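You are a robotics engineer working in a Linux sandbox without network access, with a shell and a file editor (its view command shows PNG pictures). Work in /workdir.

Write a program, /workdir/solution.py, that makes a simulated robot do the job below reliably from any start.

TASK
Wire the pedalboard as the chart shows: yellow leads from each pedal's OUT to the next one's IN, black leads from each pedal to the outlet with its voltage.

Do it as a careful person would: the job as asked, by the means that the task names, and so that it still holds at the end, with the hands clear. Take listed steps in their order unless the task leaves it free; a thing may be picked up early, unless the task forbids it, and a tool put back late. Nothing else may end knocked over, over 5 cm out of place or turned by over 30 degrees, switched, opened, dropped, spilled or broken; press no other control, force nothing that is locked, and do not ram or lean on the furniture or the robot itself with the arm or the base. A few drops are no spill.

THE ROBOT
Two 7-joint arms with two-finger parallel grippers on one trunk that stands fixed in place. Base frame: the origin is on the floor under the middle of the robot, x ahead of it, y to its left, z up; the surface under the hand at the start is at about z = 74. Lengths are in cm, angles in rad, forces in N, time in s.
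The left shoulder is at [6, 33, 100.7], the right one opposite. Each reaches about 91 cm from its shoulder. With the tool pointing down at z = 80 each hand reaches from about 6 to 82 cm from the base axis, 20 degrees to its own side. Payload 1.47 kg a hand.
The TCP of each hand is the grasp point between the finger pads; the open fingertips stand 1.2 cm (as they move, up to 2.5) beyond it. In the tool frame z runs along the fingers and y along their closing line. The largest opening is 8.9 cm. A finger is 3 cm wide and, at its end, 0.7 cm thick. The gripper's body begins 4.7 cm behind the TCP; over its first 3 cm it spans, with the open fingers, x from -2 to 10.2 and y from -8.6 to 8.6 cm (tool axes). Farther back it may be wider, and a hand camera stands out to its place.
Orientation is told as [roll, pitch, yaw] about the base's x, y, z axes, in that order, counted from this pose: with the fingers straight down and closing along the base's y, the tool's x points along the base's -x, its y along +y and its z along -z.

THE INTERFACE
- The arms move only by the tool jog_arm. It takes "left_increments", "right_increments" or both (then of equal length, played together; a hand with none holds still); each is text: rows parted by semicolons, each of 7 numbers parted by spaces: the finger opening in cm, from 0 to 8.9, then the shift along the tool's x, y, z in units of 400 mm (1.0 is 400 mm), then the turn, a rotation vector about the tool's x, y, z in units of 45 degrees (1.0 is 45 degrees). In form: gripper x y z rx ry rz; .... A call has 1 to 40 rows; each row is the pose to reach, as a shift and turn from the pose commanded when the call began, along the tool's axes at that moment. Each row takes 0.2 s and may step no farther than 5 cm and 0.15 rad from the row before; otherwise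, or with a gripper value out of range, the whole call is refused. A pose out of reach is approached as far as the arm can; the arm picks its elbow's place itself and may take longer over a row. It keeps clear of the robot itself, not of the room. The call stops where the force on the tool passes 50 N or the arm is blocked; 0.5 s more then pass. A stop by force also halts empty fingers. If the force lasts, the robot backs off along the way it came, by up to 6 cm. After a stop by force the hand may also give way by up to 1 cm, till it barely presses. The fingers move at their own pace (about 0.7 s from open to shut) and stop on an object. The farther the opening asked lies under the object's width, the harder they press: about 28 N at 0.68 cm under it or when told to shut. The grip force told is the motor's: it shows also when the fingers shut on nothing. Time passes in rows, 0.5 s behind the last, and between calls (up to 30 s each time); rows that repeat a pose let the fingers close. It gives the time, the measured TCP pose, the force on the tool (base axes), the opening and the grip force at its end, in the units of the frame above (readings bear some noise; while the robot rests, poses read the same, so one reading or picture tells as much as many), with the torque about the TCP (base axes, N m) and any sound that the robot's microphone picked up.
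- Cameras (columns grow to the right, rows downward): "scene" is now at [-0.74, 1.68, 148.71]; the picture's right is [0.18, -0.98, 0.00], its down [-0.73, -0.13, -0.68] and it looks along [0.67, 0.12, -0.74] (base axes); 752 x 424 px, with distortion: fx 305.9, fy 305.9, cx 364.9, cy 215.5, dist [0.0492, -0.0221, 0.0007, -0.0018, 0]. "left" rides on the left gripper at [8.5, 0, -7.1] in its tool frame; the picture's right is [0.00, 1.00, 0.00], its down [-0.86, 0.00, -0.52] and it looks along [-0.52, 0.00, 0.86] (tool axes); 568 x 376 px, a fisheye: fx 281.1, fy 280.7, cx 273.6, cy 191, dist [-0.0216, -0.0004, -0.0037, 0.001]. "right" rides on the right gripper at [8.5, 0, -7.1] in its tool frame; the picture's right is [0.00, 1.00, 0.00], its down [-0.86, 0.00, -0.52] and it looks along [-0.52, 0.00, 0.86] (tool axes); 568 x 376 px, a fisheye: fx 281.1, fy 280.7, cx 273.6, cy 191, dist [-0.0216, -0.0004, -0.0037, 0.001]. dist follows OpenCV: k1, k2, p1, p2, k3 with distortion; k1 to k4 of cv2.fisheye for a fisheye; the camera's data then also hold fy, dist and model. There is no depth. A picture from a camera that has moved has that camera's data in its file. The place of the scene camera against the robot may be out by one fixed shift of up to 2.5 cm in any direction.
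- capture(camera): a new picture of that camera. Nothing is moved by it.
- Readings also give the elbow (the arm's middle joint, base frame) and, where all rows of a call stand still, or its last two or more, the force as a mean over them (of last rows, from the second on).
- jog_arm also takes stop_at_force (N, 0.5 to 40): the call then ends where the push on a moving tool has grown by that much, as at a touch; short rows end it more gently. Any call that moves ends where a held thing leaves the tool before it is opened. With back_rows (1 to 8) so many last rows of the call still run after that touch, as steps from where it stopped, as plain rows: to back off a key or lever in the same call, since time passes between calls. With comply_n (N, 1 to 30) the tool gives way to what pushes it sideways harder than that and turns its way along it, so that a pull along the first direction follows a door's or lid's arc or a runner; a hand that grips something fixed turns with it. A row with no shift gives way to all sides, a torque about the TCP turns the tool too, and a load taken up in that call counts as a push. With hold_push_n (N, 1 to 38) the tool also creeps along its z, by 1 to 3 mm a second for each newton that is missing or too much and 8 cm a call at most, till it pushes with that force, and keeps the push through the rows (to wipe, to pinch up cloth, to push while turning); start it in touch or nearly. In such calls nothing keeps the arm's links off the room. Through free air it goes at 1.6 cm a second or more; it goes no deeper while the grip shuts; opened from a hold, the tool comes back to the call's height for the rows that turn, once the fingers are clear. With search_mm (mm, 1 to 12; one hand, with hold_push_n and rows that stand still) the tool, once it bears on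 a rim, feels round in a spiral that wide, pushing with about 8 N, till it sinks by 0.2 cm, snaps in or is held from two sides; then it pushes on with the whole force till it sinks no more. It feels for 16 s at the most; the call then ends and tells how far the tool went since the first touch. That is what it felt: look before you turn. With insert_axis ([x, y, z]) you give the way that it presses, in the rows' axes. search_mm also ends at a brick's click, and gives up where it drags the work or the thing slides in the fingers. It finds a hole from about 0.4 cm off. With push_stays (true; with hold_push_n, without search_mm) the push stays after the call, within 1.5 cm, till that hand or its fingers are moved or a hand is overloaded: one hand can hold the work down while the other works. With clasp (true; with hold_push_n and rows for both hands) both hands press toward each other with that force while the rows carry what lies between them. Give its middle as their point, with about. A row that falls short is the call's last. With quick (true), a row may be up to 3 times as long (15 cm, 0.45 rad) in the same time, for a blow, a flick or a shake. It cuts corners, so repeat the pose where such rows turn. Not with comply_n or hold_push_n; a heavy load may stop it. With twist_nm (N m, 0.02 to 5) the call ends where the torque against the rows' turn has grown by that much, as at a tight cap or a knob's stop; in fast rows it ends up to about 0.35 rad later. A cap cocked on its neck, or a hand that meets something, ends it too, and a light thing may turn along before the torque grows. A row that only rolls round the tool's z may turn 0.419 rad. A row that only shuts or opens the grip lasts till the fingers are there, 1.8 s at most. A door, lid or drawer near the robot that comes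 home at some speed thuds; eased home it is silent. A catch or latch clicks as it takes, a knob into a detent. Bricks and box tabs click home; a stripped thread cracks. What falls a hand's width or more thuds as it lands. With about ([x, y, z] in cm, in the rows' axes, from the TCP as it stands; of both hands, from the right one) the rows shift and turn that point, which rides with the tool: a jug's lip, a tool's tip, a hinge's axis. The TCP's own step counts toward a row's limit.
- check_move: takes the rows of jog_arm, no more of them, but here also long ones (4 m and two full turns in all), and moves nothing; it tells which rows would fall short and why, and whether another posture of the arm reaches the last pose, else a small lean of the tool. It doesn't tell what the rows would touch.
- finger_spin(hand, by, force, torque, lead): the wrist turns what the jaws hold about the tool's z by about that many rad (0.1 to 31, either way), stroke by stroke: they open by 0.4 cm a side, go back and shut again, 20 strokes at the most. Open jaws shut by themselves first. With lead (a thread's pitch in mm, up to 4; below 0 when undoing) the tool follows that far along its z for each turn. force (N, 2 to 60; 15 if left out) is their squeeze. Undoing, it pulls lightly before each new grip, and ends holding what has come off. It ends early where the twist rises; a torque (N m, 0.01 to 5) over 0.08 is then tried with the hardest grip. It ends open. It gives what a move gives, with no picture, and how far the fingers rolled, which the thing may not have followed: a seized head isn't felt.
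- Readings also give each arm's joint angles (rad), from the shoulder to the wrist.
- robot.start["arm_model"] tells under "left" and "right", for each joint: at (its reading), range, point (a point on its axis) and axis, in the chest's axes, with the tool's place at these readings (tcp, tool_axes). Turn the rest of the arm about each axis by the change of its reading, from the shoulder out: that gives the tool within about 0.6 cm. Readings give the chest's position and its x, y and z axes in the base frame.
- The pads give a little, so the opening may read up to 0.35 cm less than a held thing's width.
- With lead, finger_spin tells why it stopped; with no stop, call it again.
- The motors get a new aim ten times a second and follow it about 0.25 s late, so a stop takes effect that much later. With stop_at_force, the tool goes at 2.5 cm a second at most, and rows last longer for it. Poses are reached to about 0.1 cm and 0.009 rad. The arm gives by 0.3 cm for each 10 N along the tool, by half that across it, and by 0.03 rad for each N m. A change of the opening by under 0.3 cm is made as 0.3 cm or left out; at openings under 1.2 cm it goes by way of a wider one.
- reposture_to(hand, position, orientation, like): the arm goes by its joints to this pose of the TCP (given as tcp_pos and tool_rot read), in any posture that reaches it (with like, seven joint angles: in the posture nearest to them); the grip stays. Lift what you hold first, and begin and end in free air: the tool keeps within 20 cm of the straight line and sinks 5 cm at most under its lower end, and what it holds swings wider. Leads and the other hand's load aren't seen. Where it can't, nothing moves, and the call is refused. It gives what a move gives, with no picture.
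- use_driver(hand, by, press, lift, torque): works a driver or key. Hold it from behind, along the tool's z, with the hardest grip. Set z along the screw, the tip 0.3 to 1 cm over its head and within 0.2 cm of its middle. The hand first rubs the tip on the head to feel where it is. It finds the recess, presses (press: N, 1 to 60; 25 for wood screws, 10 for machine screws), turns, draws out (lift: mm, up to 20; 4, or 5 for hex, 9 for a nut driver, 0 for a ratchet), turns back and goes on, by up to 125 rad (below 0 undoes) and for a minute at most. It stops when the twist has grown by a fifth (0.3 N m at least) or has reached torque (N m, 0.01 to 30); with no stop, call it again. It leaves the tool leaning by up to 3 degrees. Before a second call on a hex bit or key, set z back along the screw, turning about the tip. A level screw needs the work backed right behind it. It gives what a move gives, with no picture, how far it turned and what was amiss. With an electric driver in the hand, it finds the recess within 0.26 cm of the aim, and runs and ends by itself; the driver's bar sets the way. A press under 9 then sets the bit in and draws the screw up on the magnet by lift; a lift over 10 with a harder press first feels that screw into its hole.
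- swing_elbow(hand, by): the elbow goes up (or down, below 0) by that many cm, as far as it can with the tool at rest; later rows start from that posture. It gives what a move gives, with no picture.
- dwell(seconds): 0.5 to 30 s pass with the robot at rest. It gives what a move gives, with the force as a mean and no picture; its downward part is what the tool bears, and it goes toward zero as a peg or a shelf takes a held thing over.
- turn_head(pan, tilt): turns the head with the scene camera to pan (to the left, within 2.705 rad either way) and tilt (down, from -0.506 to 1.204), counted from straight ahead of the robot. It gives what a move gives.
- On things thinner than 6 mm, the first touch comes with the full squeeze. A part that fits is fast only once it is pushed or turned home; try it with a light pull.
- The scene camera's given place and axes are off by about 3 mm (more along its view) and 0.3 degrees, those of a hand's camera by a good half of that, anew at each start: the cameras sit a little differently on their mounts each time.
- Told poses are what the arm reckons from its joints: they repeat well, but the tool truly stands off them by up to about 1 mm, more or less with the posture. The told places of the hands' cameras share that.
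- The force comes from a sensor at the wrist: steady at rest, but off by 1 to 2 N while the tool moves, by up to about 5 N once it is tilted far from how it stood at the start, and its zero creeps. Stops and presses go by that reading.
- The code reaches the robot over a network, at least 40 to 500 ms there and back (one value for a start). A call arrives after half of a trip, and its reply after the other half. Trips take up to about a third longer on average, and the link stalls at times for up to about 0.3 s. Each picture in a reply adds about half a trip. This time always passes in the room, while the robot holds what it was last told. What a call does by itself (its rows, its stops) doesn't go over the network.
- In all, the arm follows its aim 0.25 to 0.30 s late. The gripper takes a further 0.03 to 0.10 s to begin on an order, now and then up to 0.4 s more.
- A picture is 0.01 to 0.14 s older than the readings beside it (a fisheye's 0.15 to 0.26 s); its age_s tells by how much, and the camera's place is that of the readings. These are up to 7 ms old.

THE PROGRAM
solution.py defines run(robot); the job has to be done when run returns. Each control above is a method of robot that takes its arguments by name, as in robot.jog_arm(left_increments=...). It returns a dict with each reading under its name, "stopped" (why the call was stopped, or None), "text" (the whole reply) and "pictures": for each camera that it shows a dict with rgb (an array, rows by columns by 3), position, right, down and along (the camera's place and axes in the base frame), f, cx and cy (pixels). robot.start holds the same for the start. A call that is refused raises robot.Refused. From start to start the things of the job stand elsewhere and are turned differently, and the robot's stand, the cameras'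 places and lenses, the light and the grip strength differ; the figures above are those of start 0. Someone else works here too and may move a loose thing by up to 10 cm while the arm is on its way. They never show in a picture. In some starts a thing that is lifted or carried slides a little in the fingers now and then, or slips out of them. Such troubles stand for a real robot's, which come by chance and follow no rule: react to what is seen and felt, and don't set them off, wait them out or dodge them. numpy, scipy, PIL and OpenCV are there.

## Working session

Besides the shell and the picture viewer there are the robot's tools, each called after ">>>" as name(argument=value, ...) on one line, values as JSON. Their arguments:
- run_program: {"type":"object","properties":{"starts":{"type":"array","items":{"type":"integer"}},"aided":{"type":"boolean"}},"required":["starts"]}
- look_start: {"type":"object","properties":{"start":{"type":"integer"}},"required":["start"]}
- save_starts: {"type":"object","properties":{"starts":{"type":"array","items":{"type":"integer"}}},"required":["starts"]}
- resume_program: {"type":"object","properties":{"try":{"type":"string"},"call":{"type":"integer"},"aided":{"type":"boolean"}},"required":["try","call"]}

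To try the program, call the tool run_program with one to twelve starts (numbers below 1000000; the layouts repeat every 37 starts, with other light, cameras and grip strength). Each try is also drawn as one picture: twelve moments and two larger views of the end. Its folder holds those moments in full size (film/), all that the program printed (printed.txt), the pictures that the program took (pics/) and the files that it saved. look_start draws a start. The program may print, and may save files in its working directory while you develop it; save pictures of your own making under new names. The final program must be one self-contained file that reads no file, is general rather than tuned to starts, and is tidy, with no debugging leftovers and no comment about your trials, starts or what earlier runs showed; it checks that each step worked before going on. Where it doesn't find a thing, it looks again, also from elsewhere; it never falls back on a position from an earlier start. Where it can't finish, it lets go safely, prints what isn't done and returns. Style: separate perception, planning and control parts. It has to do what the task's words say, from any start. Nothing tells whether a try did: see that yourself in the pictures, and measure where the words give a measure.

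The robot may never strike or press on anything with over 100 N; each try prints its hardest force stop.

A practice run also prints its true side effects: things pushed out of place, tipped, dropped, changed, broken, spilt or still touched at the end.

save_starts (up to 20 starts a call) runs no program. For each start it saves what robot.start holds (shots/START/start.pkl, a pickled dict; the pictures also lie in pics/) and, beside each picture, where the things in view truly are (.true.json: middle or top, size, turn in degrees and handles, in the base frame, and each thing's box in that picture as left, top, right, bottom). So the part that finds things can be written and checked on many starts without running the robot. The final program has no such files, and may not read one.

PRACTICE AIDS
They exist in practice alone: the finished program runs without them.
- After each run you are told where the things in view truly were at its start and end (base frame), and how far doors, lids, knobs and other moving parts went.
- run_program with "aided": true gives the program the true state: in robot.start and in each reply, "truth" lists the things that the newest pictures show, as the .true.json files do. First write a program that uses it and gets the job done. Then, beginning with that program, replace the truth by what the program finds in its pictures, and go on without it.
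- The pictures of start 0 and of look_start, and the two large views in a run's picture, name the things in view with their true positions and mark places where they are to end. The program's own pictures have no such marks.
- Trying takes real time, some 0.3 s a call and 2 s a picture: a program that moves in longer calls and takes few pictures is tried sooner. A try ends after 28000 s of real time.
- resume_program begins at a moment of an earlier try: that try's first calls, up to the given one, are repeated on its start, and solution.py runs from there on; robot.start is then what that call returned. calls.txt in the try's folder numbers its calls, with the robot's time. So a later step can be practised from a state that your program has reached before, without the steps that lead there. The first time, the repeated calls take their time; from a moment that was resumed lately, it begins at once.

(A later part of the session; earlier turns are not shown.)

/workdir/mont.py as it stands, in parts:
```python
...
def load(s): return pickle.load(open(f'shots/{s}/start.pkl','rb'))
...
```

View /workdir/v/a.png

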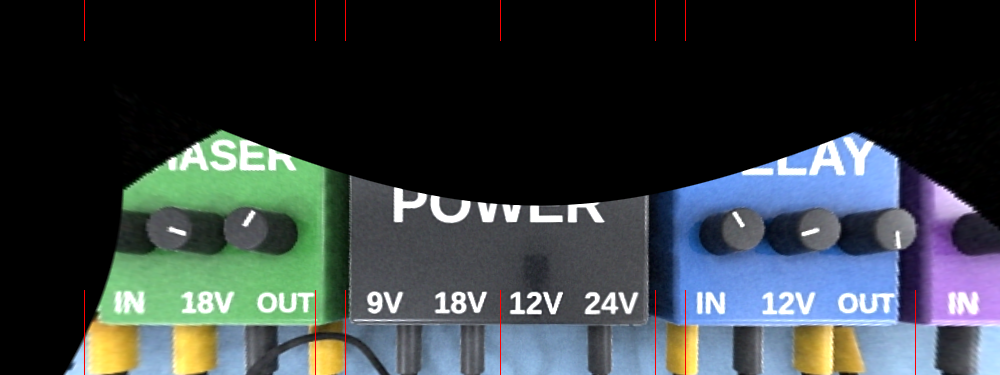

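```bash
cd /workdir && python - <<'E'
import pickle,glob
ks={}
for f in glob.glob('/workdir/runs/019_start13/shot*.pkl')+glob.glob('/workdir/runs/01[4-7]*/shot*.pkl'):
    s=pickle.load(open(f,'rb'))['state']
    for k in s: ks.setdefault(k,s[k])
print({k:(v if 'heard' in k or 'stop' in k else 0) for k,v in ks.items() if not k.startswith(('left_','right_'))})
E
grep -h -o 'heard: [a-z ,;]*' runs/01*/log.txt | sort | uniq -c; cp -r src v/src_run019
```

```text
{'stopped': None, 'text': 0, 't': 0, "left joints allow a turn about the tool's z of": 0, 'chest position': 0, 'chest axes': 0, 'head pan, tilt': 0, 'stops so far': 9, "right joints allow a turn about the tool's z of": 0, 'heard': 'snap'}
      1 heard: pop
     79 heard: snap
     53 heard: snap off 
      2 heard: thud
```

```bash
cd /workdir; wc -l src/*.py; cat src/00_head.py src/10_view.py
```

```text
  171 src/00_head.py
  142 src/10_view.py
  181 src/20_table.py
   56 src/25_hand.py
  197 src/30_plan.py
  167 src/40_control.py
  375 src/50_job.py
 1289 total
"""Wire a pedalboard: three yellow patch leads and four black power leads.

Lengths are in cm and angles in rad, in the robot's base frame. The board's own
frame has u into the pedals' front faces and v along them, to the left.
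A plug is held by its barrel with the hand camera over its pin.
"""
import functools
import itertools
from dataclasses import dataclass

import cv2
import numpy as np
from scipy import ndimage
from scipy.optimize import least_squares
from scipy.spatial.transform import Rotation

# ------------------------------------------------------------------ the things


@dataclass(frozen=True)
class Kind:
    """The build of one kind of lead."""
    name: str
    pin: float          # length of the metal pin
    pin_radius: float
    radius: float       # of the barrel
    cord: float         # length from boot to boot
    cord_radius: float


PATCH = Kind('patch', 3.0, 0.32, 0.7, 25.5, 0.27)
POWER = Kind('power', 1.0, 0.275, 0.6, 32.0, 0.18)
BARREL, BOOT = 2.6, 1.0

TABLE_Z = 74.0
BOARD_RISE, SOCKET_RISE, PEDAL_RISE, KNOB_RISE = 3.0, 4.73, 7.0, 8.8
BOARD_HALF, BOARD_DEPTH = 28.4, 12.5
PEDAL_HALF, PEDAL_DEPTH = 4.6, 11.8
FOOT = (1.8, 26.7)

# The pedals in signal order: name, supply, place along the board, hue of the case.
PEDALS = (('FUZZ', '9V', 22.4, 18), ('PHASER', '18V', 12.0, 122),
          ('DELAY', '12V', -12.0, 215), ('REVERB', '24V', -22.4, 280))
OUTLETS = {'9V': 4.65, '18V': 1.55, '12V': -1.55, '24V': -4.65}
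SOCKETS = {f'POWER {volts}': v for volts, v in OUTLETS.items()}
for _name, _volts, _v, _ in PEDALS:
    SOCKETS.update({f'{_name} IN': _v + 3.2, f'{_name} {_volts}': _v, f'{_name} OUT': _v - 3.2})

# Bare places (u, v) on the tops, clear of the knobs and footswitches.
BARE_TOPS = ([(4.0, v) for v in np.linspace(-4.2, 4.2, 7)]
             + [(8.0, pedal[2] + side) for pedal in PEDALS for side in (-2.9, 2.9)])


@dataclass(frozen=True)
class Link:
    """One lead of the chart."""
    kind: Kind
    sockets: tuple

    @property
    def place(self):
        return np.mean([SOCKETS[socket] for socket in self.sockets])


# The power leads go from the outside in, so that no cord hangs before an outlet still to be used.
CHART = ([Link(PATCH, (f'{a[0]} OUT', f'{b[0]} IN')) for a, b in zip(PEDALS, PEDALS[1:])]
         + [Link(POWER, (f'{PEDALS[k][0]} {PEDALS[k][1]}', f'POWER {PEDALS[k][1]}')) for k in (0, 1, 3, 2)])

# The gripper, in its tool frame.
PAD_HALF, FINGER_REACH, FINGER_THICK = 1.6, 2.5, 0.7
WIDE = 8.9
HANDS = ('left', 'right')

# -------------------------------------------------------------------- geometry

TOOL_DOWN = np.diag([-1.0, 1.0, -1.0])
UP = np.array([0.0, 0.0, 1.0])


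def wrap(angle):
    return (angle + np.pi) % (2 * np.pi) - np.pi


def ahead(heading):
    """The level unit vector with this heading."""
    return np.stack(np.broadcast_arrays(np.cos(heading), np.sin(heading), 0.0), -1)


def bearing(vector):
    return np.arctan2(vector[..., 1], vector[..., 0])


def tool_axes(roll_pitch_yaw):
    return Rotation.from_euler('xyz', roll_pitch_yaw).as_matrix() @ TOOL_DOWN


@dataclass
class Pose:
    """A TCP pose: the heading of the camera's side, and the fingers' tilt that way."""
    at: np.ndarray
    heading: float
    tilt: float = 0.0

    @property
    def axes(self):
        return tool_axes([0.0, self.tilt, self.heading + np.pi])

    def moved(self, shift):
        return Pose(self.at + shift, self.heading, self.tilt)

    def risen(self, rise):
        return Pose(np.r_[self.at[:2], TABLE_Z + rise], self.heading, self.tilt)

    def toward(self, other, share):
        return Pose(*(a + share * (b - a) for a, b in ((self.at, other.at), (self.heading, other.heading),
                                                       (self.tilt, other.tilt))))


@dataclass
class Board:
    """Where the middle of the pedals' front faces stands, and which way they face."""
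    x: float
    y: float
    heading: float

    def point(self, u, v, rise=0.0):
        c, s = np.cos(self.heading), np.sin(self.heading)
        return np.stack(np.broadcast_arrays(self.x + u * c - v * s, self.y + u * s + v * c, TABLE_Z + rise), -1)

    def local(self, point):
        c, s = np.cos(self.heading), np.sin(self.heading)
        dx, dy = point[..., 0] - self.x, point[..., 1] - self.y
        return dx * c + dy * s, dy * c - dx * s

    def socket(self, name):
        return self.point(0.0, SOCKETS[name], SOCKET_RISE)

    def distance(self, point):
        """The level distance from the board's outline."""
        u, v = self.local(point)
        return np.hypot(np.maximum(np.maximum(-u, u - BOARD_DEPTH), 0), np.maximum(abs(v) - BOARD_HALF, 0))


@dataclass(eq=False)
class Plug:
    """A loose plug; its shoulder is where the pin leaves the barrel."""
    kind: Kind
    shoulder: np.ndarray
    heading: float
    score: float = 0.0
    range: float = 0.0

    def along(self, distance):
        return self.shoulder + np.multiply.outer(distance, ahead(self.heading))

    @property
    def middle(self):
        return self.along(-BARREL / 2)

    @property
    def tail(self):
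        return self.along(-BARREL - BOOT)

    def overlaps(self, other):
        """Whether both are sightings of the same barrel."""
        way = (other.middle - self.middle)[:2]
        along = way @ ahead(self.heading)[:2]
        return abs(along) < 2.2 and way @ way - along ** 2 < 0.9 ** 2

    def is_like(self, other, within=1.2):
        return np.linalg.norm(other.middle - self.middle) < within and abs(wrap(other.heading - self.heading)) < 0.5
# ------------------------------------------------------------------ perception


def box_corners(xs, ys, zs):
    return np.array(list(itertools.product(xs, ys, zs)), float)


def box_edges(corners, count=12):
    """Points on all lines between the corners, as a fisheye bends them."""
    share = np.linspace(0, 1, count)[:, None]
    return np.concatenate([a + share * (b - a) for a, b in itertools.combinations(corners, 2)])


class View:
    """One picture of a hand camera, with the hand's pose when it was taken."""

    def __init__(self, picture, tcp, axes, gap):
        self.rgb = np.asarray(picture['rgb'], np.float32)
        self.tcp, self.axes, self.gap = tcp, axes, gap
        self.position = np.array(picture['position'], float)
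        u, _, vt = np.linalg.svd(np.array([picture['right'], picture['down'], picture['along']], float).T)
        self.rotation = u @ vt
        self.focal = np.array([picture['f'], picture.get('fy', picture['f'])])
        self.centre = np.array([picture['cx'], picture['cy']])
        self.dist = np.array(picture['dist'], float)

    def _lens(self, theta):
        k, t2 = self.dist, theta * theta
        return 1 + t2 * (k[0] + t2 * (k[1] + t2 * (k[2] + t2 * k[3])))

    def project(self, points):
        q = (points - self.position) @ self.rotation
        off = np.hypot(q[..., 0], q[..., 1]) + 1e-9
        theta = np.minimum(np.arctan2(off, q[..., 2]), 1.5)
        return q[..., :2] * (theta * self._lens(theta) / off)[..., None] * self.focal + self.centre

    def rays(self, pixels):
        m = (pixels - self.centre) / self.focal
        off = np.hypot(m[..., 0], m[..., 1]) + 1e-9
        theta = off
        for _ in range(5):
            theta = off / self._lens(theta)
        return np.concatenate([m * (np.sin(theta) / off)[..., None], np.cos(theta)[..., None]], -1) @ self.rotation.T

    def flatten(self, points, z):
        """Where these points seem to lie on the level plane at z."""
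        way = points - self.position
        return self.position + way * ((z - self.position[2]) / way[..., 2])[..., None]

    def sample(self, points, image=None):
        pixels = self.project(points).astype(np.float32)
        return cv2.remap(self.rgb if image is None else image, pixels[..., 0], pixels[..., 1], cv2.INTER_LINEAR)

    def open_pixels(self):
        """The part of the picture inside the lens's circle that the gripper leaves free."""
        rows, columns = np.indices(self.rgb.shape[:2])
        free = (np.hypot(columns - self.centre[0], rows - self.centre[1]) < 1.0 * self.focal[0]).astype(np.uint8)
        half = self.gap / 2
        tip = FINGER_REACH - 1.3 * (max(self.gap - 3.0, 0.0) / (WIDE - 3.0)) ** 2
        parts = [box_corners((-2, 2.8), (-6, 6), (-7, -4.7))]
        for side in (-1, 1):
            parts.append(box_corners((-PAD_HALF, PAD_HALF), (side * half, side * (half + 1.3)), (tip - 4.2, tip)))
            parts.append(np.concatenate([
                box_corners((-1.3, 1.3), (side * half, side * (half + 1.9)), (tip - 3.9,)),
                box_corners((-1.3, 1.3), (side * half * 0.5, side * (half * 0.8 + 4.8)), (tip - 6.3, -6))]))
        for corners in parts:
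            pixels = self.project(self.tcp + box_edges(corners, 4) @ self.axes.T)
            cv2.fillConvexPoly(free, cv2.convexHull(np.round(pixels).astype(np.int32)), 0)
        return cv2.erode(free, np.ones((11, 11), np.uint8), borderValue=0).astype(np.float32)


def level_grid(x0, x1, y0, y1, z, scale):
    xs, ys = np.arange(x0, x1, 1 / scale), np.arange(y0, y1, 1 / scale)
    return np.stack(np.broadcast_arrays(xs[:, None], ys[None, :], z), -1)


def spot_board(views):
    """The board's rough pose from the colours of the pedals' tops, or None."""
    scale = 2
    grid = level_grid(35, 105, -50, 70, TABLE_Z + PEDAL_RISE, scale)
    cases = np.zeros((len(PEDALS), *grid.shape[:2]), np.float32)
    for view in views:
        hue, saturation, value = cv2.split(cv2.cvtColor(view.sample(grid) / 255, cv2.COLOR_RGB2HSV))
        for case, pedal, spread, least in zip(cases, PEDALS, (12, 30, 18, 25), (0.62, 0.35, 0.62, 0.35)):
            case[(abs((hue - pedal[3] + 180) % 360 - 180) < spread) & (saturation > least) & (value > 0.12)] = 1
    cases = [cv2.blur(case, (9 * scale + 1, 12 * scale + 1)) for case in cases]
    best, board = 1.2, None
    for heading in np.radians(np.arange(-30, 31, 1.5)):
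        total = 0
        for case, pedal in zip(cases, PEDALS):
            dx, dy, _ = Board(0, 0, heading).point(5.5, pedal[2]) * scale
            total = total + cv2.warpAffine(case, np.float32([[1, 0, -dy], [0, 1, -dx]]), case.shape[::-1])
        total = cv2.GaussianBlur(total, (0, 0), 1.5)
        cell = np.unravel_index(total.argmax(), total.shape)
        if total[cell] > best:
            best, board = total[cell], Board(*grid[cell][:2], heading)
    return board


def pedal_outline(middle, camera_u, camera_v):
    """Places on a pedal's outline as seen from there: u, v, rise and the way out."""
    places = []
    for v in middle + np.linspace(-3.2, 3.2, 5):
        places += [(0.0, v, PEDAL_RISE if camera_u > 0 else BOARD_RISE, -1, 0), (PEDAL_DEPTH, v, PEDAL_RISE, 1, 0)]
    for side in (-1, 1):
        if side * (camera_v - middle) < PEDAL_HALF:
            places += [(u, middle + side * PEDAL_HALF, PEDAL_RISE, 0, side) for u in (1.0, 1.8, 7.0, 8.5, 10.0)]
    return places


def find_edges(view, board, radius):
    """Where each pedal's colour ends: the places on the outlines, each with how far out the edge shows."""
    steps = np.arange(-radius - 0.6, radius + 0.6, 0.02)
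    out, along = np.meshgrid(steps, np.linspace(-0.6, 0.6, 9))
    frame, edges = np.ones(view.rgb.shape[:2], np.float32), []
    for _, _, middle, hue in PEDALS:
        colour = view.rgb @ np.float32(np.cos(np.radians(hue - np.array([0, 120, 240]))) / 1.5)
        for u, v, rise, du, dv in pedal_outline(middle, *board.local(view.position)):
            strip = board.point(u + du * out + dv * along, v + dv * out + du * along, rise)
            profile = np.percentile(view.sample(strip, colour), 65, axis=0)
            shown = ndimage.minimum_filter1d(view.sample(strip, frame).min(0) > 0.99, 41) & (abs(steps) < radius)
            drop = -12.5 * ndimage.gaussian_filter1d(profile, 5, order=1) * shown
            inside = ndimage.uniform_filter1d(profile, 25, origin=12)[drop.argmax()]
            if inside > 8 and drop.max() > max(6, 0.3 * inside):
                edges.append((u, v, rise, du, dv, steps[drop.argmax()]))
    return np.reshape(edges, (-1, 6)).T


def fit_board(view, board):
    """The board's pose as this view shows the pedals' outlines, given a rough one; None if it doesn't."""
    for radius in (2.5, 0.7):
        u, v, rise, du, dv, out = find_edges(view, board, radius)
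        if len(out) < 5:
            return None
        camera_u, camera_v = board.local(view.position)
        slope = (du * (u - camera_u) + dv * (v - camera_v)) / (view.position[2] - TABLE_Z - rise)
        effect, weight = np.c_[du, dv, dv * u - du * v], 1 / (1 + slope ** 2)
        fit = least_squares(lambda q: np.r_[(effect @ q - out) * weight, q[2]], np.zeros(3), loss='cauchy',
                            f_scale=0.07, x_scale=[1, 1, 0.05])
        board = Board(*board.point(*fit.x[:2])[:2], board.heading + fit.x[2])
    good = abs(fit.fun[:-1]) < 0.2
    return board if good[du != 0].sum() >= 3 and good[dv != 0].sum() >= 2 else None
```

```bash
cd /workdir; cat src/20_table.py src/25_hand.py
```

```text
def disc(radius):
    size = 2 * int(round(radius)) + 1
    return cv2.getStructuringElement(cv2.MORPH_ELLIPSE, (size, size))


def ramp(value, low, high):
    return np.clip((value - low) / (high - low), 0, 1)


def masked_blur(image, mask, sigma):
    """The image smoothed over the masked pixels alone, and carried on into the gaps between them."""
    total, weight = 0.0, 1e-12
    for scale, share in ((1, 1.0), (4, 0.02), (16, 1e-4)):
        small = [cv2.resize(layer, None, fx=1 / (2 * scale), fy=1 / (2 * scale), interpolation=cv2.INTER_AREA)
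                 for layer in (image * mask, mask)]
        blurred = [cv2.resize(cv2.GaussianBlur(layer, (0, 0), sigma / 2), image.shape[::-1]) for layer in small]
        total, weight = total + share * blurred[0], weight + share * blurred[1]
    return total / weight


class TableMap:
    """What one view shows of the leads, laid flat at the height of a lying plug."""
    SCALE = 8
    Z = TABLE_Z + 0.55

    def __init__(self, view, board):
        self.view, self.board = view, board
        span = min(1.4 * (view.position[2] - TABLE_Z), 42)
        self.grid = level_grid(*(view.position[:2, None] + [-span, span]).ravel(), self.Z, self.SCALE)
        self.origin = self.grid[0, 0]
        self.rgb = view.sample(self.grid)
        self.seen = (view.sample(self.grid, view.open_pixels()) > 0.99) & ~self._behind_board()
        self._classify()

    def cells(self, points):
        return (points[..., :2] - self.origin[:2]) * self.SCALE

    def read(self, layer, points, outside=0.0):
        cells = np.moveaxis(self.cells(points), -1, 0)
        return ndimage.map_coordinates(layer, cells, np.float32, order=1, cval=outside)

    def colour(self, kind):
        return self.yellow if kind is PATCH else self.black

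    def _behind_board(self):
        corners = box_corners((-0.5, BOARD_DEPTH), (-BOARD_HALF - 0.1, BOARD_HALF + 0.1), (1.4, 3.0))
        cases = box_corners((-0.1, BOARD_DEPTH), (-BOARD_HALF + 1.2, BOARD_HALF - 1.2), (PEDAL_RISE + 0.2,))
        flat = self.view.flatten(self.board.point(*np.r_[corners, cases].T), self.Z)
        hidden = np.zeros(self.grid.shape[:2], np.uint8)
        cv2.fillConvexPoly(hidden, cv2.convexHull(np.round(self.cells(flat)[:, ::-1]).astype(np.int32)), 1)
        return hidden > 0

    def _find_top(self, blank):
        """The table top: the hull of the large blank patches."""
        count, labels, stats, _ = cv2.connectedComponentsWithStats(blank.astype(np.uint8))
        large = np.flatnonzero(stats[1:, cv2.CC_STAT_AREA] > 60 * self.SCALE ** 2) + 1
        top = np.zeros(blank.shape, np.uint8)
        if len(large):
            cv2.fillConvexPoly(top, cv2.convexHull(cv2.findNonZero(np.isin(labels, large).astype(np.uint8))), 1)
        return top > 0

    def _classify(self):
        """Split the picture into table top, yellow, black and bare metal, each from 0 to 1."""
        red, green, blue = cv2.split(cv2.GaussianBlur(self.rgb, (0, 0), 0.6))
        u, v = self.board.local(self.grid)
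        tint = cv2.GaussianBlur((blue - red) / (blue + red + 20), (0, 0), 1.2)
        sure = self.seen & (u > -22) & (abs(v) < 42)
        usual_tint, usual_blue = (np.median(layer[sure if sure.sum() > 500 else self.seen]) for layer in (tint, blue))
        blank = self.seen & (tint > 0.35 * usual_tint) & (blue > 0.35 * usual_blue)
        blank = cv2.morphologyEx(blank.astype(np.uint8), cv2.MORPH_OPEN, disc(3))
        self.top = self._find_top(blank)
        inner = (cv2.erode(blank, disc(2)) * self.top).astype(np.float32)
        light, warmth = (masked_blur(layer, inner, self.SCALE) + 1e-3 for layer in (green, red / (blue + 5)))

        on, bright = self.seen & self.top, green / light
        self.yellow = ramp(((red + green) / 2 - blue) / light, 0.0, 0.5) * on
        plain = ramp(self.yellow, 0.5, 0.1) * on
        grey = ramp(red / (blue + 5) / warmth, 1.1, 1.3) * plain
        self.black = ramp(bright, 0.78, 0.52) * plain
        self.metal = np.maximum(grey * ramp(bright, 0.62, 0.88), ramp(bright, 1.15, 1.35) * plain)
        self.pin = np.maximum(self.metal, 0.8 * np.maximum(grey, self.black))
        self.thing = np.maximum(self.yellow, np.maximum(self.black, self.metal))

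    def _plug_score(self, kind, shoulders, headings):
        """How well a plug of this kind fits at each of these places, at most 1."""
        way, side = ahead(headings), ahead(headings + np.pi / 2)

        def mean(layer, alongs, acrosses):
            spots = np.array(list(itertools.product(alongs, acrosses)))
            points = shoulders[..., None, :] + spots[:, :1] * way[..., None, :] + spots[:, 1:] * side[..., None, :]
            return self.read(layer, points).mean(-1)

        colour, body = self.colour(kind), (-0.45, -1.0, -1.6, -2.2)
        barrel = mean(colour, body, (-kind.radius + 0.2, 0, kind.radius - 0.2))
        beside = mean(colour, body, (-kind.radius - 0.3, kind.radius + 0.3))
        shine, pins = (self.pin, np.linspace(0.5, 2.7, 5)) if kind is PATCH else (self.metal, (0.3, 0.5, 0.7))
        pin = mean(shine, pins, (-0.1, 0.1)) - 0.5 * mean(shine, pins, (-0.7, 0.7))
        boot = mean(self.black, (-3.1, -3.4), (-0.08, 0.08)) - 0.6 * mean(self.black, (-3.3, -3.6), (-0.7, 0.7))
        front = mean(colour, (0.6, 0.85), (-0.45, 0, 0.45))
        fit = 0.3 * barrel - 0.2 * beside + 0.45 * np.minimum(pin / 0.65, 1) + 0.25 * boot - 0.15 * front
        return fit - 1.5 * np.maximum(0.75 - barrel, 0) - np.maximum(0.2 - pin, 0)

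    def plugs(self, kind):
        """The loose plugs of this kind."""
        kernel = disc(0.75 * kind.radius * self.SCALE).astype(np.float32)
        thick = cv2.filter2D(self.colour(kind), -1, kernel / kernel.sum()) > 0.7
        middles = self.grid[::2, ::2][thick[::2, ::2]]
        if not len(middles):
            return []
        headings = np.radians(np.arange(0, 360, 10.0))
        shoulders = middles[:, None] + ahead(headings) * BARREL / 2
        scores = self._plug_score(kind, shoulders, np.broadcast_to(headings, shoulders.shape[:2]))
        turns, scores = scores.argmax(1), scores.max(1)
        found = []
        while scores.max() > 0.35:
            best = scores.argmax()
            plug = self._refine(kind, shoulders[best, turns[best]], headings[turns[best]])
            scores[np.linalg.norm(middles - middles[best], axis=1) < 1.0] = 0
            if plug.score > 0.5 and not any(plug.overlaps(other) for other in found):
                found.append(plug)
        return found

    def _refine(self, kind, shoulder, heading):
        middle = shoulder - ahead(heading) * BARREL / 2
        moves = box_corners(*[np.arange(-2, 3)] * 3)
        for step in (0.16, 0.07):
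            middles = middle + moves * [step, step, 0]
            headings = heading + moves[:, 2] * step / 2
            scores = self._plug_score(kind, middles + ahead(headings) * BARREL / 2, headings)
            weight = np.exp((scores - scores.max()) / 0.012)
            middle, heading = weight @ middles / weight.sum(), weight @ headings / weight.sum()
        middle = self.view.flatten(middle, TABLE_Z + kind.radius)
        return Plug(kind, middle + ahead(heading) * BARREL / 2, wrap(heading), scores.max(),
                    np.linalg.norm(middle - self.view.position))

    def crowding(self, centre, heading, inner, outer, shift):
        """The share of the strips beside this line, where the fingers land and close, that is not bare table."""
        acrosses = np.r_[np.linspace(inner, outer + shift, 7), -np.linspace(inner, outer - shift, 7)]
        spots = np.array(list(itertools.product(np.linspace(-PAD_HALF, PAD_HALF, 17), acrosses)))
        points = centre + spots[:, :1] * ahead(heading) + spots[:, 1:] * ahead(heading + np.pi / 2)
        return np.mean(self.read(self.thing, points) > 0.55)

    def room(self):
        """For each cell, how far it is from the nearest lead and from the table's edge."""
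        leads = cv2.morphologyEx((np.maximum(self.yellow, self.black) > 0.55).astype(np.uint8), cv2.MORPH_OPEN, disc(1))
        top = np.pad(self.top.astype(np.uint8), 1)
        return (cv2.distanceTransform(1 - leads, cv2.DIST_L2, 3) / self.SCALE,
                cv2.distanceTransform(top, cv2.DIST_L2, 3)[1:-1, 1:-1] / self.SCALE)

    def follow(self, kind, start, heading, plugs=()):
        """Follow a cord from start, by a beam search for a smooth path along its colour.

        Gives the path as far as the cord shows, and for each of the plugs the cost and the path of reaching it.
        """
        step, turns = 0.5, np.linspace(-0.45, 0.45, 11)
        evidence = np.maximum(self.colour(kind), 0.6 * (self.yellow if kind is POWER else self.black))
        misfit = np.where(self.seen & self.top, 1 - np.minimum(cv2.blur(evidence, (2, 2), anchor=(0, 0)) / 0.75, 1), 0.45)
        shifts = np.linspace(-0.4, 0.4, 5)
        paths = (self.view.flatten(start, self.Z) + shifts[:, None] * ahead(heading + np.pi / 2))[:, None]
        headings, bends, costs = np.full(5, float(heading)), np.zeros(5), shifts ** 2
        shown, gain, reached = paths[2], 0.0, [(np.inf, None)] * len(plugs)
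        for count in range(1, int(1.25 * kind.cord / step)):
            parents, bend = np.repeat(np.arange(len(costs)), len(turns)), np.tile(turns, len(costs))
            way = headings[parents] + bend
            ends = paths[parents, -1] + step * ahead(way)
            cost = costs[parents] + self.read(misfit, ends, 0.45) + 2.0 * bend ** 2 + 2.0 * (bend - bends[parents]) ** 2
            order = np.argsort(cost)
            keys = np.round(np.c_[ends[order, :2] / 0.25, way[order] / 0.15]) @ [1e7, 1e3, 1]
            kept = order[np.sort(np.unique(keys, return_index=True)[1])[:900]]
            paths = np.concatenate([paths[parents[kept]], ends[kept, None]], 1)
            headings, bends, costs = way[kept], bend[kept], cost[kept]
            if 0.35 * count - costs[0] > gain and count * step < 1.1 * kind.cord:
                shown, gain = paths[0], 0.35 * count - costs[0]
            for k, plug in enumerate(plugs):
                miss = np.linalg.norm(paths[:, -1, :2] - plug.tail[:2], axis=1)
                total = (costs + (miss / 0.6) ** 2 + (wrap(headings - plug.heading) / 0.6) ** 2
                         + ((count * step - kind.cord) / 3.5) ** 2)
                if total.min() < reached[k][0]:
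                    reached[k] = total.min(), paths[total.argmin()]
        return shown, reached
@dataclass
class Held:
    """A plug in the fingers: where its shoulder sits in the tool frame, and the tilt that keeps it level."""
    kind: Kind
    shoulder: np.ndarray
    tilt: float

    @property
    def way(self):
        return np.array([np.cos(self.tilt), 0.0, np.sin(self.tilt)])

    def pose_for(self, shoulder, heading):
        """The TCP pose that puts the plug's shoulder there."""
        pose = Pose(shoulder, heading, self.tilt)
        return pose.moved(-pose.axes @ self.shoulder)


def measure_held(view, held):
    """How far ahead of and beside its expected place the held plug shows, or None if it doesn't."""
    kind, scale = held.kind, 25
    steps = np.arange(-1.6, kind.pin + 1.8, 1 / scale)
    along, across = np.meshgrid(steps, np.arange(-1.6, 1.6, 1 / scale), indexing='ij')
    plane = held.shoulder + along[..., None] * held.way + across[..., None] * [0, 1, 0]
    red, green, blue = cv2.split(cv2.GaussianBlur(view.sample(view.tcp + plane @ view.axes.T), (0, 0), 1.0))
    tint = (blue - red) / (blue + red + 20)
    table_tint, light = (max(np.percentile(layer[along > 0.5], 60), 0.02) for layer in (tint, green))
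    solid = np.maximum(ramp(tint / table_tint, 0.75, 0.35), ramp(green / light, 0.6, 0.4)).astype(np.float32)

    sight = (view.position - view.tcp) @ view.axes - held.shoulder
    slant = sight @ held.way / np.linalg.norm(np.cross(sight, held.way))
    pin = np.hypot(np.maximum(along - kind.pin + kind.pin_radius, 0), across) < kind.pin_radius
    shape = pin | (np.hypot(np.maximum(along, 0) / slant, across) < kind.radius)
    depth = ndimage.distance_transform_edt(shape) - ndimage.distance_transform_edt(~shape)
    rim = (abs(depth) < 0.22 * scale) & (along > -0.2)
    inside, outside = rim & shape, rim & ~shape
    kernel = (inside / inside.sum() - outside / outside.sum()).astype(np.float32)
    match = cv2.matchTemplate(solid, kernel[scale:-scale, scale // 2:-(scale // 2)], cv2.TM_CCORR)
    row, column = ndimage.center_of_mass(np.maximum(match - 0.92 * match.max(), 1e-9))
    beside = (column - scale // 2) / scale

    strip = np.log(blue[:, abs(across[0] - beside) < 0.13].mean(1) + 0.15 * light)
    root = (row - scale) / scale - kind.pin_radius * slant
    edge = ndimage.gaussian_filter1d(strip, 0.08 * scale, order=1) * scale * (abs(steps - root) < 0.55)
    if match.max() < 0.25 or edge.max() < 1.2:
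        return None
    return np.average(steps, weights=np.maximum(edge - 0.6 * edge.max(), 0)) + kind.pin_radius * slant, beside


def shows_seated(view, board, socket, kind):
    """Whether this view from above shows a barrel standing out of the socket."""
    u, v = np.meshgrid(np.linspace(-2.3, -1.5, 5), SOCKETS[socket] + np.linspace(-0.3, 0.3, 5))
    red, green, blue = np.median(view.sample(board.point(u, v, SOCKET_RISE)).reshape(-1, 3), 0)
    if kind is PATCH:
        return blue < 0.6 * green
    u, v = np.meshgrid(np.linspace(-6, -2, 9), SOCKETS[socket] + np.linspace(-4, 4, 17))
    return green < 0.62 * np.percentile(view.sample(board.point(u, v))[..., 1], 70) and blue > 0.6 * green
```

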